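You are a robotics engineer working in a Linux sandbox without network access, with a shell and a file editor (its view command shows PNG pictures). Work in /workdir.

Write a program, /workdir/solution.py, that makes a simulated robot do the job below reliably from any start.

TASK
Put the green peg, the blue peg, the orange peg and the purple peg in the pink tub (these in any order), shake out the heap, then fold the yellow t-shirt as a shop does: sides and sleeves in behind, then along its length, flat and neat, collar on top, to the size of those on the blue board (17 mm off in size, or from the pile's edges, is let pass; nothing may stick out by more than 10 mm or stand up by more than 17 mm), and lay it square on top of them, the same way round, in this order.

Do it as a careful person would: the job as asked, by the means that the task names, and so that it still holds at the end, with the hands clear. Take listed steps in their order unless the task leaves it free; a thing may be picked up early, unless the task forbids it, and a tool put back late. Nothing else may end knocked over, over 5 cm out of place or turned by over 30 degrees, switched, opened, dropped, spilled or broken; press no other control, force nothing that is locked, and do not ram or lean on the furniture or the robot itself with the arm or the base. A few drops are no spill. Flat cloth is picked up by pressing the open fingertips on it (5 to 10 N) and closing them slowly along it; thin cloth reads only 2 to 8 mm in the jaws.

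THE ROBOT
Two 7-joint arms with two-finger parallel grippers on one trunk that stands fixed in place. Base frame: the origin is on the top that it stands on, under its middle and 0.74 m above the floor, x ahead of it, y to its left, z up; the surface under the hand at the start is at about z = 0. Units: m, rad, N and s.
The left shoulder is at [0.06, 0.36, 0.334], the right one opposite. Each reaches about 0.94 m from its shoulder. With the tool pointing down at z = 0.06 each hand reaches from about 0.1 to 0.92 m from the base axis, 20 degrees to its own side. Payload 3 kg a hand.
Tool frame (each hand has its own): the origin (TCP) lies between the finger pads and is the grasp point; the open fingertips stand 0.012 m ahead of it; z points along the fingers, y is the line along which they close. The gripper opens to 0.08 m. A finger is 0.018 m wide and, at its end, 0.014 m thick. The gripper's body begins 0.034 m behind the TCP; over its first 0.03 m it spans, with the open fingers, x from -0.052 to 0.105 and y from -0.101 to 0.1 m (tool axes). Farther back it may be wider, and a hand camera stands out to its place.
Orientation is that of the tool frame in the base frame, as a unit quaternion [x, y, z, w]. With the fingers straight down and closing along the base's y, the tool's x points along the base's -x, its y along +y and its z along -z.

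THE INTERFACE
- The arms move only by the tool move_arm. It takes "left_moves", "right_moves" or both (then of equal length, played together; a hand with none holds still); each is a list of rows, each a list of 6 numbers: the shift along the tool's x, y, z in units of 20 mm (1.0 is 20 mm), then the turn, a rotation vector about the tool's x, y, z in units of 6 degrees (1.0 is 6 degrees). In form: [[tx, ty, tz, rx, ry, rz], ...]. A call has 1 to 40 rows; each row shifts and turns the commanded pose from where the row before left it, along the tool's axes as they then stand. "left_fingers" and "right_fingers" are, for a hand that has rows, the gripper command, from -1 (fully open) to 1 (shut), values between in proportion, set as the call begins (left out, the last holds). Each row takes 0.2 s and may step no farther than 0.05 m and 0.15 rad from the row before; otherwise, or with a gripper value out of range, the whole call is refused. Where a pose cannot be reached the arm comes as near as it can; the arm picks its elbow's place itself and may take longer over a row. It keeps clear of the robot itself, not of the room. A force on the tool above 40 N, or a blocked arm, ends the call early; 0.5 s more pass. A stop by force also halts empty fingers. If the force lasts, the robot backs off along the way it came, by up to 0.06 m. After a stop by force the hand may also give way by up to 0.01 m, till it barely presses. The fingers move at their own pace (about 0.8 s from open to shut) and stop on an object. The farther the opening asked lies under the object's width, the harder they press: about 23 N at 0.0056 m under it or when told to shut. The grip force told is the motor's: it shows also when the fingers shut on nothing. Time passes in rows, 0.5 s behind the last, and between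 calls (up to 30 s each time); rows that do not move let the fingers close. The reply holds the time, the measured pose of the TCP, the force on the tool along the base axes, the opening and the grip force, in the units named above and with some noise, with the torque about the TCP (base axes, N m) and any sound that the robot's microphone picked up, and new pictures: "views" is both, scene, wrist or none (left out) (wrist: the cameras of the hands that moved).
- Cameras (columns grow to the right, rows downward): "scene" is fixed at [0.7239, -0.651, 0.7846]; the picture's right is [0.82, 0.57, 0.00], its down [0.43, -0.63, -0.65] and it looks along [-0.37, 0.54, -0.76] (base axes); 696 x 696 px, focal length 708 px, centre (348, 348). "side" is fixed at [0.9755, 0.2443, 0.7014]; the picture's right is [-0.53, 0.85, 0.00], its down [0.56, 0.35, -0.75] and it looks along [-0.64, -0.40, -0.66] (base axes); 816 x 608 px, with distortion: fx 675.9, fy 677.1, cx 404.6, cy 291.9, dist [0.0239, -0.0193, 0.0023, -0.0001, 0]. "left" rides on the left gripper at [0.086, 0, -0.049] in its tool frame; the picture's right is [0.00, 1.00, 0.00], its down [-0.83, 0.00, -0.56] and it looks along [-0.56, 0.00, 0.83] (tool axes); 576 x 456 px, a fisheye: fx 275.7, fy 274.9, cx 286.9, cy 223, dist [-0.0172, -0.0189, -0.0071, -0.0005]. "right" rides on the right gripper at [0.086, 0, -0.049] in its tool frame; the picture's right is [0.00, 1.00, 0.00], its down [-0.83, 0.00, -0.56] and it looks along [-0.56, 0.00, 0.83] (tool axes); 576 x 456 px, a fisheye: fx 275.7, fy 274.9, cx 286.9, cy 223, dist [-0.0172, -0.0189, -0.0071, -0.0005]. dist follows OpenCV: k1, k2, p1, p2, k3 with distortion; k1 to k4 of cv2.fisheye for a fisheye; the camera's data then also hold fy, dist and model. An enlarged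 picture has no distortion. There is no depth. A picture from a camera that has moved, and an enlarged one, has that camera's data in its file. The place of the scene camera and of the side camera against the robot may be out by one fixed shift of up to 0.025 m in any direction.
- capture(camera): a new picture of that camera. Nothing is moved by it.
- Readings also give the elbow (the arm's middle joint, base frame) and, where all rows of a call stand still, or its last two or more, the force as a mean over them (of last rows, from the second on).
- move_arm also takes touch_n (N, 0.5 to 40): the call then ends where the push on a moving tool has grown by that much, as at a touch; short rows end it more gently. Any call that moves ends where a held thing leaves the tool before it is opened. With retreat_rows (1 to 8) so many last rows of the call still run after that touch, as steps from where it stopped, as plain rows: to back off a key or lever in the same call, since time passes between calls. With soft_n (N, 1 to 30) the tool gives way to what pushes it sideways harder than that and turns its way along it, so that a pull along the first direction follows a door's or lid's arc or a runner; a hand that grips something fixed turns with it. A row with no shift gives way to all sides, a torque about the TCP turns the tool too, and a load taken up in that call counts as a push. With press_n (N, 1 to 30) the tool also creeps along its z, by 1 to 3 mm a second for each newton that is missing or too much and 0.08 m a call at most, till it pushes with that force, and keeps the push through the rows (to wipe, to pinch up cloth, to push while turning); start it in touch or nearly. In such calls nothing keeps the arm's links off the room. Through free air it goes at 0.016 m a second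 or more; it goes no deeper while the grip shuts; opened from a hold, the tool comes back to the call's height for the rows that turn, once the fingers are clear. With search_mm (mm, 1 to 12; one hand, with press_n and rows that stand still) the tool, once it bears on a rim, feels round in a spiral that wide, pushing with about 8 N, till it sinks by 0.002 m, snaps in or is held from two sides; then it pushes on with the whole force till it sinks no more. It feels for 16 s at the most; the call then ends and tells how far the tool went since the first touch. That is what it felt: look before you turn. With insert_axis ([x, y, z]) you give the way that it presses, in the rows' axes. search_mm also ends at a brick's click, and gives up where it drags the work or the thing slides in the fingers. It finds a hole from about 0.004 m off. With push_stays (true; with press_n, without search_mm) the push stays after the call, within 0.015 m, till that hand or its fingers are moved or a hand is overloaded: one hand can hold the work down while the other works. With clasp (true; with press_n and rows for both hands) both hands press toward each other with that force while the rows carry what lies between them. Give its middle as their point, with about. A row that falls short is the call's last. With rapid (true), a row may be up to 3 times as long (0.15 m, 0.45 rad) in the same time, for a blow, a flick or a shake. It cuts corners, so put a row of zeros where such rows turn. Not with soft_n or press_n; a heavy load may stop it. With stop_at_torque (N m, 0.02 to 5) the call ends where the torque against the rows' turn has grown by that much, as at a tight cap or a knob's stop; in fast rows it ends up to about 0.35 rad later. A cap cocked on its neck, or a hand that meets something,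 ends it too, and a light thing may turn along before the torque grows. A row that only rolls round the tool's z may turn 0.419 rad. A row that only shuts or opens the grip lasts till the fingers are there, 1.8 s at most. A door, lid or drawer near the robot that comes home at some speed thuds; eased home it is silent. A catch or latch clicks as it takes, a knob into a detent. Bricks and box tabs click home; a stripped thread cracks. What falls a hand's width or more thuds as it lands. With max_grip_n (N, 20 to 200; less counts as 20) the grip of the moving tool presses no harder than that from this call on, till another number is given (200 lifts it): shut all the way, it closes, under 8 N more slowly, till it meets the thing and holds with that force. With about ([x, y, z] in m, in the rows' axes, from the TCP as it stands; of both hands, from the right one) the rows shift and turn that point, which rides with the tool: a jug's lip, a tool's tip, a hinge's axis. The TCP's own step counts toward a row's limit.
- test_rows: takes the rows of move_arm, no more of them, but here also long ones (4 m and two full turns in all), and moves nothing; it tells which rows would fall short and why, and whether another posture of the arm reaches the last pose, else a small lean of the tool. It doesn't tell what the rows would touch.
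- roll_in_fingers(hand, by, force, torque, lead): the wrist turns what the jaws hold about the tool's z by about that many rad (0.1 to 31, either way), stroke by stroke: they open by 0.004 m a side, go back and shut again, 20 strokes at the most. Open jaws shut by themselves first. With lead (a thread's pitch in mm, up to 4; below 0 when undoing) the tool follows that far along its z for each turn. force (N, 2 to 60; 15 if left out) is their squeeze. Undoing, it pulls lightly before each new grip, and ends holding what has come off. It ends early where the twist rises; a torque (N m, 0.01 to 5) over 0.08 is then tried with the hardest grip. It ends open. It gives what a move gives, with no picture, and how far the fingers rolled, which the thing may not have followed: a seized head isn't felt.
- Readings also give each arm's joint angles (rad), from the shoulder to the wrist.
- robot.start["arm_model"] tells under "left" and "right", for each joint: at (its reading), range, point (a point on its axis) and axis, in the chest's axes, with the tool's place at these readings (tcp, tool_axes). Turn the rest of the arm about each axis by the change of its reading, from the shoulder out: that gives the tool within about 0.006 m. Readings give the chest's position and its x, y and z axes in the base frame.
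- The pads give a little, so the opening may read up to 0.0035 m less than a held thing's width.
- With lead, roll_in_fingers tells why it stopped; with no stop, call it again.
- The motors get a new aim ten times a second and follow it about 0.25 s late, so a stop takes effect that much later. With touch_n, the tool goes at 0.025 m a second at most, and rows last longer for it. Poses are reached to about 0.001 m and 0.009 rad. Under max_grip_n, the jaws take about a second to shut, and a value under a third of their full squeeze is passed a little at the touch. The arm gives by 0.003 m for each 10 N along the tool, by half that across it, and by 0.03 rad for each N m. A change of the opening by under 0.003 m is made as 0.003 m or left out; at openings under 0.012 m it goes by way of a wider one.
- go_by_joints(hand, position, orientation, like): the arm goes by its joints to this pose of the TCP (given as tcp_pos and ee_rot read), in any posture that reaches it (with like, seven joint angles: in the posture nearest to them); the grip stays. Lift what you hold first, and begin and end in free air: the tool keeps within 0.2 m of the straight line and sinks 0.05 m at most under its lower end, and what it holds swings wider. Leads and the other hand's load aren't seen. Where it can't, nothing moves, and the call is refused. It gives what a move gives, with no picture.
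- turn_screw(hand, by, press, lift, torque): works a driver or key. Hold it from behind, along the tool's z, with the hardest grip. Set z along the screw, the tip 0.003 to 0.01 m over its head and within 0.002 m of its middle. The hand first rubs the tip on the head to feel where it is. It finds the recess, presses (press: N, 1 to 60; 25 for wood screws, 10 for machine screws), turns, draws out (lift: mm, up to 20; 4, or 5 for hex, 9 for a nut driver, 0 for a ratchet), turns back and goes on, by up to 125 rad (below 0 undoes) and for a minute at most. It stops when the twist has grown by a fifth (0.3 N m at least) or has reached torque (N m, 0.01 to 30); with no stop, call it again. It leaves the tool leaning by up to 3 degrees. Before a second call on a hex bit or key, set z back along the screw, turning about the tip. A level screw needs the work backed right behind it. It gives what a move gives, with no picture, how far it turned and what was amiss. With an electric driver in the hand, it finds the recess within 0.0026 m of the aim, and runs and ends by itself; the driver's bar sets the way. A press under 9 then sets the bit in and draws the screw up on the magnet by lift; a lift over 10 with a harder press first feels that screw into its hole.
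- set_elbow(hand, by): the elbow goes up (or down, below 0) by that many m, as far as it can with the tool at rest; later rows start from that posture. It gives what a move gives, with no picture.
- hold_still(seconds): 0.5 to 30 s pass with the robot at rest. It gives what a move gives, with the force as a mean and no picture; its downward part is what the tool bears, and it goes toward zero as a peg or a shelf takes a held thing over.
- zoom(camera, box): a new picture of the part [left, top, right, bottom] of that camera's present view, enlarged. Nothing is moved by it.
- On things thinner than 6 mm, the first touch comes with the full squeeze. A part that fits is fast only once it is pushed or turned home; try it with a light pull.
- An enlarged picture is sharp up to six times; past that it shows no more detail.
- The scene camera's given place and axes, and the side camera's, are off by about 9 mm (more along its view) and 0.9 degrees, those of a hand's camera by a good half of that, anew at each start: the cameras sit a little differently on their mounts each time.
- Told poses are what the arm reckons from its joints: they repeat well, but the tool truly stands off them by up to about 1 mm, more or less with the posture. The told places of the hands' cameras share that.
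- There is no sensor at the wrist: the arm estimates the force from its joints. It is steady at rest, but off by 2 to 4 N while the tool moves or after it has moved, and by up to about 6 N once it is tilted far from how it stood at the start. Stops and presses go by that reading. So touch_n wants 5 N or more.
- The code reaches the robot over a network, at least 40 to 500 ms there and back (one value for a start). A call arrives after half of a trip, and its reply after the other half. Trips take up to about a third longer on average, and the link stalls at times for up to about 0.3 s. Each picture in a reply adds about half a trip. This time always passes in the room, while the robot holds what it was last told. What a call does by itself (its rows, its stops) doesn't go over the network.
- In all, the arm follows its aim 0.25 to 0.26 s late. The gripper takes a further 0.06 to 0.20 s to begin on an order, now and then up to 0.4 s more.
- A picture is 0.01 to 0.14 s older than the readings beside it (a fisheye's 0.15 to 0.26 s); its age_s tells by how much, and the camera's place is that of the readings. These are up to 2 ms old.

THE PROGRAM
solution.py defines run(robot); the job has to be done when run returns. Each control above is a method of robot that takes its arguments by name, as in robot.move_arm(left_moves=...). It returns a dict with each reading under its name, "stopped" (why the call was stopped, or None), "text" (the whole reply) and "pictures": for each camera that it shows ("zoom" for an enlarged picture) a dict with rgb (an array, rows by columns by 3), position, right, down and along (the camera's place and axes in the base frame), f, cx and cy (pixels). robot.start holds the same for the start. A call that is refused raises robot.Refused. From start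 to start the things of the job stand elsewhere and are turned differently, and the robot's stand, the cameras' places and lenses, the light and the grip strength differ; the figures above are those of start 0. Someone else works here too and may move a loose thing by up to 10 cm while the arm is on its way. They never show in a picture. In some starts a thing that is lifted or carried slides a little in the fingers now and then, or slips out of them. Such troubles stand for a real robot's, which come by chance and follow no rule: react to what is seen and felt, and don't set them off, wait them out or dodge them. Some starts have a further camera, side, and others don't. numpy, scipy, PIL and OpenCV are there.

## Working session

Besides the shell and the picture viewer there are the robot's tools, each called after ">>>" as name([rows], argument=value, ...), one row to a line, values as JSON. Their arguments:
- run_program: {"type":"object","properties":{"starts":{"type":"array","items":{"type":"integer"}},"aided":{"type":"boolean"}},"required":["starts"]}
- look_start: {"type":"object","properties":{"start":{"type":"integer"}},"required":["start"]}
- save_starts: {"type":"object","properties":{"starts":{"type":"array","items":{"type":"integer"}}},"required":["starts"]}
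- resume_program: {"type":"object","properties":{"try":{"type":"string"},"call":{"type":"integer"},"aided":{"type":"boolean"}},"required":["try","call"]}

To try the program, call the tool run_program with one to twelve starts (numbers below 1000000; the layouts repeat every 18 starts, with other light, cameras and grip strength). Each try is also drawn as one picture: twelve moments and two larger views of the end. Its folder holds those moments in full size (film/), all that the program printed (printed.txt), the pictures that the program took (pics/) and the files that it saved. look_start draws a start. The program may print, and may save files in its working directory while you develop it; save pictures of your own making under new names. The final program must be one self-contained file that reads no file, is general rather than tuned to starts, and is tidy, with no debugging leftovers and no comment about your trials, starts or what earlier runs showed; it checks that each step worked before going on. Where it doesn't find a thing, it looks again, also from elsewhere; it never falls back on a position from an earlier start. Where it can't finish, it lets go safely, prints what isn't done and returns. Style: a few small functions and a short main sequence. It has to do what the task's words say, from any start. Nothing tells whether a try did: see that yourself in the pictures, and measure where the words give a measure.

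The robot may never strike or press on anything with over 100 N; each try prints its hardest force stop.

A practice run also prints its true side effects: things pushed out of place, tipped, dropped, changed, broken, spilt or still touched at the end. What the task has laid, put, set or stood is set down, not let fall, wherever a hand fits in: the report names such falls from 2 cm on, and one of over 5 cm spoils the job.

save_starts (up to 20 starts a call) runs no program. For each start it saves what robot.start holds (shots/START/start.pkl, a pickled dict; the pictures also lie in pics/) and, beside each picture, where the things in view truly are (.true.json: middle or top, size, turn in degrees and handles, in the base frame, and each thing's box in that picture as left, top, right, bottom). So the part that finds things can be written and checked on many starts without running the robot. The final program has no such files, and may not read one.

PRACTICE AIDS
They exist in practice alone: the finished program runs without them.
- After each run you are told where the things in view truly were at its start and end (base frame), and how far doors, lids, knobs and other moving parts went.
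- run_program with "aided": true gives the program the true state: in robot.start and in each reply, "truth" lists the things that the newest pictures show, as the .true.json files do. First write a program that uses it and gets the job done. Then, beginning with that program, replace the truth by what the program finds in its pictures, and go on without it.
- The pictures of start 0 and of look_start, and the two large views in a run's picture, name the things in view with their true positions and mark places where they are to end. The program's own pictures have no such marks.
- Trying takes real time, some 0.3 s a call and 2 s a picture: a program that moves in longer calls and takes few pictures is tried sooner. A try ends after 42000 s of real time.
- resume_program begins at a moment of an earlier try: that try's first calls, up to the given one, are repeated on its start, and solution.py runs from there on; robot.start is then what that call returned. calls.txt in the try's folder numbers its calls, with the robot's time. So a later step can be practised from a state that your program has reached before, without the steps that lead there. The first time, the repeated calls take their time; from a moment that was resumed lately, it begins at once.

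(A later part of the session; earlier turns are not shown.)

```bash
cd /workdir && ls && ls src dev && wc -l src/* && cat dev/mk.sh && cat src/p1_core.py
```

```text
__pycache__
dev
pics
runs
shots
solution.py
src
start0
dev:
cal.py
chroma.py
colstat.py
dry.py
e2.py
e3.py
e4.py
e5.py
e6.py
e7.py
e8.py
ed.py
fake.py
fk7.py
geo.py
lab0.py
lay.py
lib0.py
lib1.py
log.py
looks.py
maps.pkl
maps.py
mk.sh
o1.txt
o2.txt
p.out
sheet.py
src_v4
t_ap.py
t_arm.py
t_cal.py
t_cal2.py
t_fit.py
t_fit2.py
t_fit3.py
t_gen.py
t_lay.py
t_looks.py
t_map.py
t_or.py
t_site.py
t_step.py
t_strip.py
t_tab.py
use.py
v
x1.py
x2.py
x3.py
x4.py

src:
p1_core.py
p2_eyes.py
p3_things.py
p4_work.py
p5_pegs.py
p6_cloth.py
  279 src/p1_core.py
  140 src/p2_eyes.py
   95 src/p3_things.py
  149 src/p4_work.py
  115 src/p5_pegs.py
  359 src/p6_cloth.py
 1137 total
#!/bin/bash
# mk.sh [dev files...] : build solution.py
cd /workdir; cat src/p[0-9]_*.py > solution.py; for f in "$@"; do cat dev/$f.py >> solution.py; done; python3 -m py_compile solution.py && wc -l solution.py
"""Put four pegs in a tub, shake out a t-shirt, fold it and lay it on a pile.

A pose is [x, y, z, yaw, pitch, roll] (m, degrees). With no pitch or roll the fingers point down and close along
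yaw + 90, and the hand's camera looks toward yaw; a positive pitch raises the camera's side.
"""
import copy
import itertools
import re
from collections import namedtuple
from contextlib import suppress

import cv2
import numpy as np
from scipy import ndimage
from scipy.optimize import least_squares
from scipy.spatial.transform import Rotation

HANDS = ("left", "right")
SHOULDER = {"left": np.array([0.06, 0.36, 0.334]), "right": np.array([0.06, -0.36, 0.334])}
WRIST_MIDDLE = {"left": -47, "right": 45}  # yaw, from the arm's bearing, in the middle of the last joint's range
PARK = {"left": np.array([0.3, 0.66, 0.32, 0, 0, 0]), "right": np.array([0.38, -0.58, 0.32, 15, 0, 0])}
DOWN = Rotation.from_quat([0, 1, 0, 0])
LENS = np.array([0.086, 0, -0.049])
TRAVEL_Z = 0.15
# Spheres (x, y, z, radius; tool frame) that enclose a gripper and its wrist.
HAND_SPHERES = np.array([[0, y, -0.066, 0.04] for y in (-0.07, -0.025, 0.025, 0.07)]
                        + [[0, 0, z, 0.055] for z in (-0.13, -0.19, -0.25)]
                        + [[0, y, -0.01, 0.025] for y in (-0.025, 0.025)]
                        + [[0.08, 0, -0.06, 0.035], [-0.028, 0, -0.055, 0.03], [-0.058, 0, -0.13, 0.04]])
# The mast and the arms' bases as upright posts with round tops: x, y, height, radius.
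POSTS = np.array([[0, 0, 0.05, 0.055], [0, 0, 0.9, 0.03]]
                 + [[0.06, y, *size] for y in (0.36, -0.36) for size in ((0.1, 0.108), (0.36, 0.075))])
# Points on the underside of a gripper's body, camera and fingers.
UNDERSIDE = np.array([[x, y, -0.034] for x in (-0.022, 0.022) for y in np.linspace(-0.101, 0.101, 11)]
                     + [[x, y, -0.06] for x in (-0.032, 0.032) for y in np.linspace(-0.101, 0.101, 5)]
                     + [[x, y, -0.034] for x in (-0.052, 0.05, 0.08, 0.105) for y in (-0.022, 0.022)]
                     + [[x, y, 0.003] for x in (-0.009, 0.009) for y in (-0.028, 0, 0.028)])


class Trouble(Exception):
    """A step did not go as planned."""


# ---------------------------------------------------------------- geometry

def heading(degrees):
    return np.stack([np.cos(np.radians(degrees)), np.sin(np.radians(degrees))], -1)


def bearing(vector):
    return np.degrees(np.arctan2(vector[..., 1], vector[..., 0]))


def wrap(degrees):
    return (degrees + 180) % 360 - 180


def near(yaw, other):
    """The same line as yaw, counted nearest to another bearing."""
    return other + wrap(2 * (yaw - other)) / 2


def norm(vectors):
    return np.linalg.norm(vectors, axis=-1)


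def unit(vectors):
    return vectors / (norm(vectors)[..., None] + 1e-12)


def pose_at(xy, z, yaw=0.0, pitch=0.0, roll=0.0):
    return np.array([xy[0], xy[1], z, yaw, pitch, roll], float)


def raised(pose, z):
    return pose_at(pose, z, *pose[3:])


def rotation(poses):
    return Rotation.from_euler("ZYX", poses[..., 3:], degrees=True) * DOWN


def on_tool(poses, points):
    """Base coordinates of points that ride with the tool, for each pose."""
    return poses[:, None, :3] + np.einsum("nij,kj->nki", rotation(poses).as_matrix(), points)


def wrist_turn(hand, poses):
    """How far the last joint stands from the middle of its range."""
    return poses[..., 3] - bearing(poses[..., :2] - SHOULDER[hand][:2]) - WRIST_MIDDLE[hand]


def unwound(hand, pose):
    """The same pose with its yaw counted within the last joint's range."""
    turn = wrist_turn(hand, pose)
    return pose + [0, 0, 0, wrap(turn) - turn, 0, 0]


def arm_joints(hand, poses):
    """With the elbow up: the wrist's centre and the elbow, from the shoulder, and the last two joints' angles."""
    frames = rotation(poses).as_matrix()
    axis = frames[..., 2]
    flange = poses[:, :3] - 0.207 * axis - SHOULDER[hand]
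    forearm = unit(flange * [1, 1, 0]) - [0, 0, 0.6]
    for _ in range(3):
        offset = unit(forearm - axis * np.sum(forearm * axis, 1, keepdims=True))
        wrist = flange - 0.088 * offset
        along = np.clip((norm(wrist) ** 2 - 0.0476) / (2 * norm(wrist)), -0.32, 0.32)[:, None]
        up = unit([0, 0, 1] - unit(wrist) * unit(wrist)[:, 2:])
        elbow = unit(wrist) * along + up * np.sqrt(0.3266 ** 2 - along ** 2)
        forearm = unit(wrist - elbow)
        forearm = unit(forearm + 0.215 * np.cross(np.cross(up, unit(wrist)), forearm))
    turn = -bearing(-np.einsum("ni,nij->nj", offset, frames)[:, :2] * [1, -1]) - WRIST_MIDDLE[hand]
    turn = wrist_turn(hand, poses) + wrap(turn - wrist_turn(hand, poses))
    return wrist, elbow, np.degrees(np.arccos(np.sum(forearm * axis, 1))), turn


def reach_margin(hand, poses):
    """About how many metres the poses lie inside what the arm reaches."""
    wrist, _, bend, turn = arm_joints(hand, poses)
    return np.min([norm(wrist) - 0.215, 0.7 - norm(wrist), (bend - 12) / 500, (155 - abs(turn)) / 500], 0)


def arm_spheres(hand, poses):
    """Centres and radii of spheres round the hand and the forearm."""
    wrist, elbow = arm_joints(hand, poses)[:2]
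    forearm = SHOULDER[hand] + wrist[:, None] + np.linspace(0, 1, 5)[:, None] * (elbow - wrist)[:, None]
    return (np.concatenate([on_tool(poses, HAND_SPHERES[:, :3]), forearm], 1),
            np.concatenate([HAND_SPHERES[:, 3], [0.075] * 5]))


def arms_apart(paths):
    """The distance between the two arms at each step of their paths."""
    (left, left_radii), (right, right_radii) = (arm_spheres(hand, paths[hand]) for hand in HANDS)
    squares = norm(left)[..., None] ** 2 + norm(right)[:, None] ** 2 - 2 * left @ right.swapaxes(1, 2)
    return (np.sqrt(abs(squares)) - left_radii[:, None] - right_radii).min((1, 2))


def body_margin(poses):
    """The distance of a gripper from the mast and from the arms' bases."""
    centres = on_tool(poses, HAND_SPHERES[:, :3])[:, :, None]
    offsets = centres - np.concatenate([np.broadcast_to(POSTS[:, :2], centres.shape[:2] + (len(POSTS), 2)),
                                        np.minimum(centres[..., 2:], POSTS[:, 2:3])], -1)
    return (norm(offsets) - POSTS[:, 3] - HAND_SPHERES[:, 3:]).min((1, 2))


def part(ways, first, last=None):
    return {hand: way[first:last] for hand, way in ways.items()}


def interpolate(waypoints, step=0.048, turn=0.145):
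    """Rows for each hand from its first waypoint through the others, the hands keeping time."""
    rows = {hand: [] for hand in waypoints}
    for legs in zip(*(zip(way[:-1], way[1:]) for way in waypoints.values())):
        need = max(max(norm(b[:3] - a[:3]) / step, np.radians(np.hypot(*(b - a)[4:]) + abs(b[3] - a[3])) / turn)
                   for a, b in legs)
        for hand, (a, b) in zip(waypoints, legs):
            rows[hand] += list(np.linspace(a, b, max(1, int(np.ceil(need))) + 1)[1:])
    return {hand: np.array(path) for hand, path in rows.items()}


def swing(hand, start, end):
    """Waypoints through free air: up, round the shoulder, and down."""
    a, b = (np.r_[norm(p[:2] - SHOULDER[hand][:2]), bearing(p[:2] - SHOULDER[hand][:2]), max(p[2], TRAVEL_Z), p[3:]]
            for p in (start, end))
    arc = [pose_at(SHOULDER[hand][:2] + p[0] * heading(p[1]), *p[2:]) for p in np.linspace(a, b, 3)]
    return [start] + arc + [end]


def camera_at(hand, position, yaw, pitch=22):
    """The pose that puts the hand's camera at a position."""
    pose = pose_at(position, position[2], yaw, pitch)
    pose[:3] -= rotation(pose).apply(LENS)
    return unwound(hand, pose)


# ---------------------------------------------------------------- moving

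class Arms:
    """The robot's two arms; every move is checked before and after."""

    def __init__(self, robot):
        self.robot, self.state, self.table = robot, robot.start, None

    def pose(self, hand):
        angles = (Rotation.from_quat(self.state[hand + "_ee_rot"]) * DOWN.inv()).as_euler("ZYX", degrees=True)
        return unwound(hand, np.r_[self.state[hand + "_tcp_pos"], angles])

    def opening(self, hand):
        return self.state[hand + "_finger_gap"]

    def clear(self, paths):
        """Whether the arms stay apart, or at least come no closer than they are."""
        count = len(next(iter(paths.values())))
        now = {hand: self.pose(hand)[None] for hand in HANDS}
        both = {hand: paths.get(hand, now[hand].repeat(count, 0)) for hand in HANDS}
        return arms_apart(both).min() > min(0.015, arms_apart(now)[0] - 0.003)

    def rows(self, paths):
        """Paths of poses as the robot's rows."""
        rows = {}
        for hand, path in paths.items():
            poses = np.vstack([self.pose(hand), path])
            turns = rotation(poses)
            shifts = turns[:-1].inv().apply(np.diff(poses[:, :3], axis=0)) / 0.02
            rows[hand + "_moves"] = np.c_[shifts, (turns[:-1].inv() * turns[1:]).as_rotvec(True) / 6].tolist()
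        return rows

    def holds(self, hand):
        return self.opening(hand) > 0.0006 and self.state[hand + "_grip_force"] > 3

    def shortfall(self, waypoints):
        """About how far the arms would fall short of waypoints; nothing moves."""
        for step in (0.07, 0.12, 0.3):
            paths = interpolate({hand: [self.pose(hand), *way] for hand, way in waypoints.items()}, step, 3 * step)
            if all(len(path) <= 40 for path in paths.values()):
                break
        text = self.robot.test_rows(**self.rows(part(paths, 0, 40)))["text"]
        return sum(0.004 * rows.count(",") + float(metres) + 0.1 * float(radians) for rows, metres, radians
                   in re.findall(r"short: row ([\d, ]+).*?by ([\d.]+) m and ([\d.]+) rad", text))

    def raise_elbows(self, hands):
        for hand in hands:
            sag = SHOULDER[hand][2] + arm_joints(hand, self.pose(hand)[None])[1][0, 2] - self.state[hand + "_elbow"][2]
            if sag > 0.035:
                self.state = self.robot.set_elbow(hand=hand, by=float(sag + 0.02))

    def play(self, paths, opening=None, views="none", **options):
        """Run rows of poses, past any that are just out of reach; raise Trouble where the arms don't get there."""
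        while True:
            if not self.clear(paths):
                raise Trouble("the arms would meet")
            count = len(next(iter(paths.values())))
            fingers = {hand + "_fingers": float(np.clip(1 - opening / 0.04, -1, 1)) for hand in paths if opening is not None}
            try:
                self.state = self.robot.move_arm(**self.rows(part(paths, 0, 40)), **fingers, **options,
                                                 views=views if count <= 40 else "none")
            except self.robot.Refused as refusal:
                raise Trouble(f"a move was refused: {refusal}")
            if self.state["stopped"]:
                if "touch_n" in options or opening == 0:
                    return
                raise Trouble(f"a move was stopped: {self.state['stopped']}")
            done = min([int(row) for row in re.findall(r"as far as the arm can: row (\d+)", self.state["text"])] + [count, 40])
            miss = max(norm(self.pose(hand)[:3] - path[done - 1, :3]) for hand, path in paths.items())
            if miss > (0.012 if done == count and "press_n" not in options else 0.04):
                raise Trouble("a place is out of reach")
            if done == count:
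                return
            paths = interpolate({hand: [self.pose(hand), *path[done:]] for hand, path in paths.items()}, 0.0499, 0.149)

    def follow(self, waypoints, step=0.048, **options):
        """Go through waypoints, rising where a gripper's body would meet something."""
        paths = interpolate({hand: [self.pose(hand), *way] for hand, way in waypoints.items()}, step)
        for path in paths.values():
            path[:, 2] -= self.table.headroom(path).clip(None, 0) if self.table else 0
        self.play(interpolate({hand: [self.pose(hand), *path] for hand, path in paths.items()}, 0.049, 0.148), **options)

    def shut(self, hands, **options):
        """Shut the fingers and wait for their grip."""
        for _ in range(4):
            self.play({hand: np.tile(self.pose(hand), (3, 1)) for hand in hands}, opening=0, **options)
            if all(self.state[hand + "_grip_force"] > 6 for hand in hands):
                return

    def travel(self, goals, **options):
        """Take empty hands through free air, together or else one after the other."""
        ways = {hand: swing(hand, self.pose(hand), goal) for hand, goal in goals.items()}
        for waits in [None, *ways]:
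            timed = {hand: way if waits is None else [way[0]] * 4 + way if hand == waits else way + [way[-1]] * 4
                     for hand, way in ways.items()}
            timed = {hand: way + [way[-1]] for hand, way in timed.items()}
            paths = interpolate(timed)
            if self.clear(paths):
                return self.play(paths, **options)
        if all(goal is PARK[hand] for hand, goal in goals.items()):
            raise Trouble("the arms are in each other's way")
        self.travel(PARK)
        self.follow({hand: swing(hand, self.pose(hand), goal) + [goal] for hand, goal in goals.items()}, **options)
```

```bash
cd /workdir && cat src/p4_work.py src/p5_pegs.py
```

```text
# ---------------------------------------------------------------- the workplace

Plan = namedtuple("Plan", "ways lack cost")
SURVEY = [{"left": ((0.36, 0.22, 0.70), 0, 18), "right": ((0.36, -0.30, 0.70), 0, 18)},
          {"left": ((0.42, 0.52, 0.50), 20, 22), "right": ((0.46, 0.00, 0.36), 30, 15)},
          {"left": ((0.46, 0.02, 0.36), -30, 15), "right": ((0.33, -0.46, 0.45), -20, 22)},
          {"left": ((0.62, 0.12, 0.42), -180, 20), "right": ((0.46, -0.50, 0.42), 90, 18)},
          {"left": ((0.44, 0.40, 0.45), -90, 12), "right": ((0.66, -0.16, 0.42), 180, 20)}]


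def margins(table, paths):
    """For each step of the hands' paths, how far it is from each thing that limits it."""
    limits = [arms_apart(paths) - 0.022] if len(paths) == 2 else []
    for hand, poses in paths.items():
        limits += [reach_margin(hand, poses), body_margin(poses), table.headroom(poses)]
    return np.stack(limits, -1)


def tilted(table, ways, grasps, spare):
    """Tilt the waypoints as little and as smoothly as lets the arms reach them and keep clear.

    Grasps tells, by waypoint, how firmly its roll is held; these also keep their line of closing."""
    poses = np.stack(list(ways.values()), 1)
    count, size = len(poses), 3 * len(ways)
    blend = np.array([np.interp(np.arange(0, count - 0.9, 0.5), range(count), row) for row in np.eye(count)]).T
    samples = np.einsum("sn,nhk->shk", blend, poses)
    held = np.tile([0.06, 0.025, 0.025], (count, len(ways)))
    for index, firmness in grasps.items():
        held[index] = np.tile([2, 0.04, firmness], len(ways))
    smooth = np.diff(np.eye(count), axis=0) * 0.004 / (0.015 + norm(np.diff(poses[:, 0, :3], axis=0)))[:, None]
    stiffness = np.vstack([np.diag(held.ravel()), np.kron(smooth, np.eye(size))])

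    def lacks(tilts, probes=np.zeros((1, size))):
        probed = np.tile(samples, (len(probes), 1, 1))
        probed[..., 3:] += (blend @ tilts.reshape(count, size) + probes[:, None]).reshape(len(probed), -1, 3)
        return 1000 * (spare - margins(table, dict(zip(ways, probed.swapaxes(0, 1))))).clip(0).reshape(len(probes), len(blend), -1)

    def slopes(tilts):
        probed = lacks(tilts, 0.2 * np.eye(size + 1, size))
        return np.vstack([np.einsum("vsk,sn->sknv", (probed[:-1] - probed[-1]) / 0.2, blend).reshape(-1, tilts.size), stiffness])

    fit = least_squares(lambda tilts: np.r_[lacks(tilts).ravel(), stiffness @ tilts], np.zeros(count * size), slopes,
                        x_scale=15, ftol=1e-3, max_nfev=60)
    poses[..., 3:] += fit.x.reshape(count, -1, 3)
    return Plan(dict(zip(ways, poses.swapaxes(0, 1))), max(lacks(fit.x).max() / 1000 - spare, 0), fit.cost)


def fitted(table, ways, grasps, spare=0.005):
    """Plans, the best first, for either way round of each hand on waypoints that fix only the line of closing."""
    turned = {}
    for hand, way in ways.items():
        both = [np.array(way), np.array(way) * [1, 1, 1, 1, -1, -1] + [0, 0, 0, 180, 0, 0]]
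        both = [way - [0, 0, 0, 360 * np.round(wrist_turn(hand, way).mean() / 360), 0, 0] for way in both]
        turns = [abs(wrist_turn(hand, way)).max() for way in both]
        turned[hand] = [both[i] for i in np.argsort(turns) if turns[i] <= max(175, min(turns))]
    plans = [tilted(table, dict(zip(ways, choice)), grasps, spare) for choice in itertools.product(*turned.values())]
    return sorted(plans, key=lambda plan: round(plan.cost))


def either_hand(table, way, grasps):
    """Plans for one hand or the other, the one with the most to spare first."""
    return sorted((plan for hand in HANDS for plan in fitted(table, {hand: way}, grasps)), key=lambda plan: (
        round(plan.cost), -min(reach_margin(hand, poses).min() for hand, poses in plan.ways.items())))


class Work:
    """The arms, the cameras, and what is known of the table."""

    def __init__(self, robot):
        self.robot, self.arms, self.eyes, self.pile = robot, Arms(robot), Eyes(), None

    @property
    def table(self):
        return self.arms.table

    def survey(self, stations):
        """Pictures from both hands at each station."""
        views = []
        for station in stations:
            self.arms.travel({hand: camera_at(hand, *place) for hand, place in station.items()}, views="wrist")
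            views += [self.eyes.view(self.arms.state, hand) for hand in HANDS]
        return views

    def go(self, goals, **options):
        """Take these hands to their goals, and the other one out of the way."""
        self.arms.travel({**PARK, **goals}, **options)

    def look(self, middle, half=0.3, z=0.5):
        """An enlarged picture from over a place."""
        hand = min(HANDS, key=lambda hand: abs(norm(middle - SHOULDER[hand][:2]) - 0.45))
        out = bearing(middle - SHOULDER[hand][:2])
        poses = np.array([camera_at(hand, np.r_[middle + 0.03 * heading(out + turn), z], out + turn)
                          for turn in (0, -30, 30, -60, 60, -90, 90)])
        pose = poses[np.argmax(np.minimum(reach_margin(hand, poses), body_margin(poses)).clip(None, 0.02))]
        self.go({hand: pose}, views="wrist")
        view = self.eyes.view(self.arms.state, hand)
        rim = view.pixels(np.c_[middle + half * heading(np.arange(0, 360, 15)), np.zeros(24)])
        rim = rim[rim[:, 0] > 0]
        box = [*np.floor(rim.min(0)).astype(int).tolist(), *np.ceil(rim.max(0)).astype(int).tolist()]
        return View(self.eyes, hand, self.robot.zoom(camera=hand, box=box)["pictures"]["zoom"], view.tool)

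    def let_go(self):
        """Set what the hands hold down on a free place near by, open them, and raise them."""
        arms = self.arms
        held = {hand: arms.pose(hand) for hand in HANDS if arms.holds(hand)}
        with suppress(Trouble):
            if held and self.table and min(pose[2] for pose in held.values()) > 0.035:
                middle, free = np.mean(list(held.values()), 0), TABLE[self.table.room > 0.7 * self.table.room.max()]
                shift, z = free[np.argmin(norm(free - middle[:2]))] - middle[:2], max(middle[2], TRAVEL_Z)
                over = {hand: pose_at(pose[:2] + shift, z, *pose[3:]) for hand, pose in held.items()}
                arms.follow({hand: [raised(held[hand], z), pose, raised(pose, 0.05)] for hand, pose in over.items()})
                arms.follow({hand: [raised(pose, 0.021)] for hand, pose in over.items()}, touch_n=8)
        for hand in held:
            with suppress(Trouble):
                arms.follow({hand: [arms.pose(hand)] * 3}, opening=0.035)
        for hand in HANDS:
            with suppress(Trouble):
                if arms.pose(hand)[2] < TRAVEL_Z - 0.01:
                    arms.follow({hand: [raised(arms.pose(hand), TRAVEL_Z)]})

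    def ready(self, plan, opening):
        """Go to a plan's beginning; gives how far the arms would fall short from there."""
        try:
            self.go({hand: way[0] for hand, way in plan.ways.items()}, opening=opening)
        except Trouble:
            return 1
        self.arms.raise_elbows(plan.ways)
        return self.arms.shortfall(plan.ways)

    def approach(self, plans, opening):
        """Go to the beginning of the first plan that has room and is in reach, else of the nearest miss; gives its ways."""
        tight, tried = [], []
        for plan in plans:
            if plan.lack > 0.002:
                tight.append(plan)
            elif len(tried) < 4:
                tried.append((self.ready(plan, opening), plan))
                if tried[-1][0] < 0.004:
                    return plan.ways
        for plan in sorted((plan for plan in tight if plan.lack < 0.025), key=lambda plan: plan.lack)[:3]:
            tried.append((self.ready(plan, opening), plan))
            if tried[-1][0] < 0.004:
                return plan.ways
        shortfall, plan = min(tried, key=lambda entry: entry[0], default=(1, None))
        if shortfall > 0.03 or plan is not tried[-1][1] and self.ready(plan, opening) > 0.03:
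            raise Trouble("there is no room for the hands")
        return plan.ways


# ---------------------------------------------------------------- the pegs

PEGS = ("green", "blue", "orange", "purple")


def sightings_of(views, colour):
    """The sightings (view, middle, bearing) of a peg at the place that most views agree on."""
    found = [(view, *peg) for view in views for peg in pegs_in(view, colour, TABLE)]
    groups = [[other for other in found if norm(other[1] - one[1]) < 0.03] for one in reversed(found)]
    return max(groups, key=len, default=[])


def loose_pegs(views):
    """Middle and bearing of each peg on the table, from the nearest view."""
    seen = {colour: sightings_of(views, colour) for colour in PEGS}
    return {colour: min(found, key=lambda s: norm(s[0].mount()[0][:2] - s[1]))[1:] for colour, found in seen.items() if found}


def peg_way(work, peg, tub, slot):
    """The hand that does it best, and its way: over the peg, at it, up, high over the tub, and just over it."""
    (middle, along), (centre, side) = peg, tub
    across = side + 45 + 90 * (slot // 2)
    place, plans = centre + heading(across) * (0.016, -0.016)[slot % 2], []
    for yaw in sorted(along + (across - 90 - along) % 180 - np.array([0, 180]), key=lambda yaw: abs(yaw - along)):
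        way = [pose_at(middle, z, along) for z in (0.09, 0.018, 0.11)] + [pose_at(place, z, yaw) for z in (0.26, 0.078)]
        plans += either_hand(work.table, way, {0: 0.05, 1: 0.1, 4: 0.2})
        if plans[0].cost < 0.5:
            break
    (hand, way), = min(plans, key=lambda plan: round(plan.cost)).ways.items()
    way[1, 2] += 0.025 * abs(np.sin(np.radians(way[1, 5])))
    return hand, way


def close_look(view, colour, peg):
    """Where a peg lies in a view from close by; glare may leave only its shape to go by."""
    found = pegs_in(view, colour, grid_about(peg[0], 0.17))
    if not found and not np.nanmean(view.shows(grid_about(peg[0], [0.028, 0.006], peg[1]), PEG_Z, "table")) < 0.5:
        raise Trouble(f"the {colour} peg has gone from its place")
    return found[0] if found else peg


def take_peg(work, colour, peg, tub, slot):
    """Look at a peg from close by and pick it up; gives the hand and its way."""
    arms = work.arms
    for _ in range(3):
        hand, way = peg_way(work, peg, tub, slot)
        work.go({hand: way[0]}, opening=0.04, views="wrist")
        seen = close_look(work.eyes.view(arms.state, hand), colour, peg)
        shift, turn, peg = seen[0] - peg[0], near(seen[1], peg[1]) - peg[1], seen
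        if norm(shift) < 0.012 and abs(turn) < 15:
            break
    else:
        raise Trouble(f"the {colour} peg doesn't lie still")
    way[:3] += [*shift, 0, turn, 0, 0]
    arms.follow({hand: [way[0], raised(way[1], 0.04)]})
    arms.follow({hand: [way[1]]}, touch_n=10)
    if arms.pose(hand)[2] > way[1, 2] + 0.006:
        raise Trouble(f"something is in the way of the {colour} peg")
    arms.shut([hand])
    if not 0.012 < arms.opening(hand) < 0.024:
        raise Trouble(f"the {colour} peg isn't in the fingers")
    return hand, way


def tub_under(work, hand, way, tub):
    """Follow a way to over the tub and look at it, from higher up if it isn't there."""
    for lead in (way, [raised(way[-1], 0.45)]):
        work.arms.follow({hand: [*lead, lead[-1]]}, views="wrist")
        seen = find_tub([work.eyes.view(work.arms.state, hand)], grid_about(tub[0], 0.25))
        if seen:
            return seen[0], tub[1] + wrap(4 * (seen[1] - tub[1])) / 4
    raise Trouble("the tub has gone from its place")


def put_peg(work, colour, peg, tub, slot):
    """Move one peg into the tub; gives where the tub was seen."""
    arms = work.arms
    hand, way = take_peg(work, colour, peg, tub, slot)
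    seen = tub_under(work, hand, way[2:4], tub)
    over = way[4] + [*(seen[0] - tub[0]), 0, seen[1] - tub[1], 0, 0]
    work.table.add(inside(TABLE, seen[0], 0.12, seen[1]), 0.057)
    arms.follow({hand: [raised(over, 0.12), over]})
    if arms.opening(hand) < 0.012:
        raise Trouble(f"the {colour} peg has slipped out")
    arms.play(interpolate({hand: [arms.pose(hand), raised(over, (0.03, 0.042)[slot // 2])]}), touch_n=8)
    if arms.pose(hand)[2] > 0.06:
        raise Trouble("the tub has gone from its place")
    arms.play(interpolate({hand: [arms.pose(hand)] * 5 + [raised(over, 0.12)]}), opening=arms.opening(hand) + 0.008)
    return seen


def put_pegs_away(work):
    """Put the pegs in the tub; gives the last views of the table, and the pegs that are not in."""
    views = work.survey(SURVEY)
    work.eyes.calibrate([(view, colour, middle) for colour in PEGS for view, middle, _ in sightings_of(views, colour)])
    placed, loose, order = set(), loose_pegs(views), list(PEGS)
    for _ in range(7):
        work.arms.table, tub = Table(views), find_tub(views)
        for colour in [colour for colour in order if colour in loose and tub]:
            try:
                tub = put_peg(work, colour, loose[colour], tub, len(placed))
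                placed.add(colour)
            except Trouble as trouble:
                print(f"Looking again: {trouble}.")
                order.sort(key=colour.__eq__)
                work.let_go()
                break
        views = work.survey(SURVEY[2::-1] if len(placed) == len(PEGS) else SURVEY[::-1])
        loose = loose_pegs(views)
        placed -= set(loose)
        if not loose and tub:
            break
    return views, [colour for colour in PEGS if colour not in placed]
```

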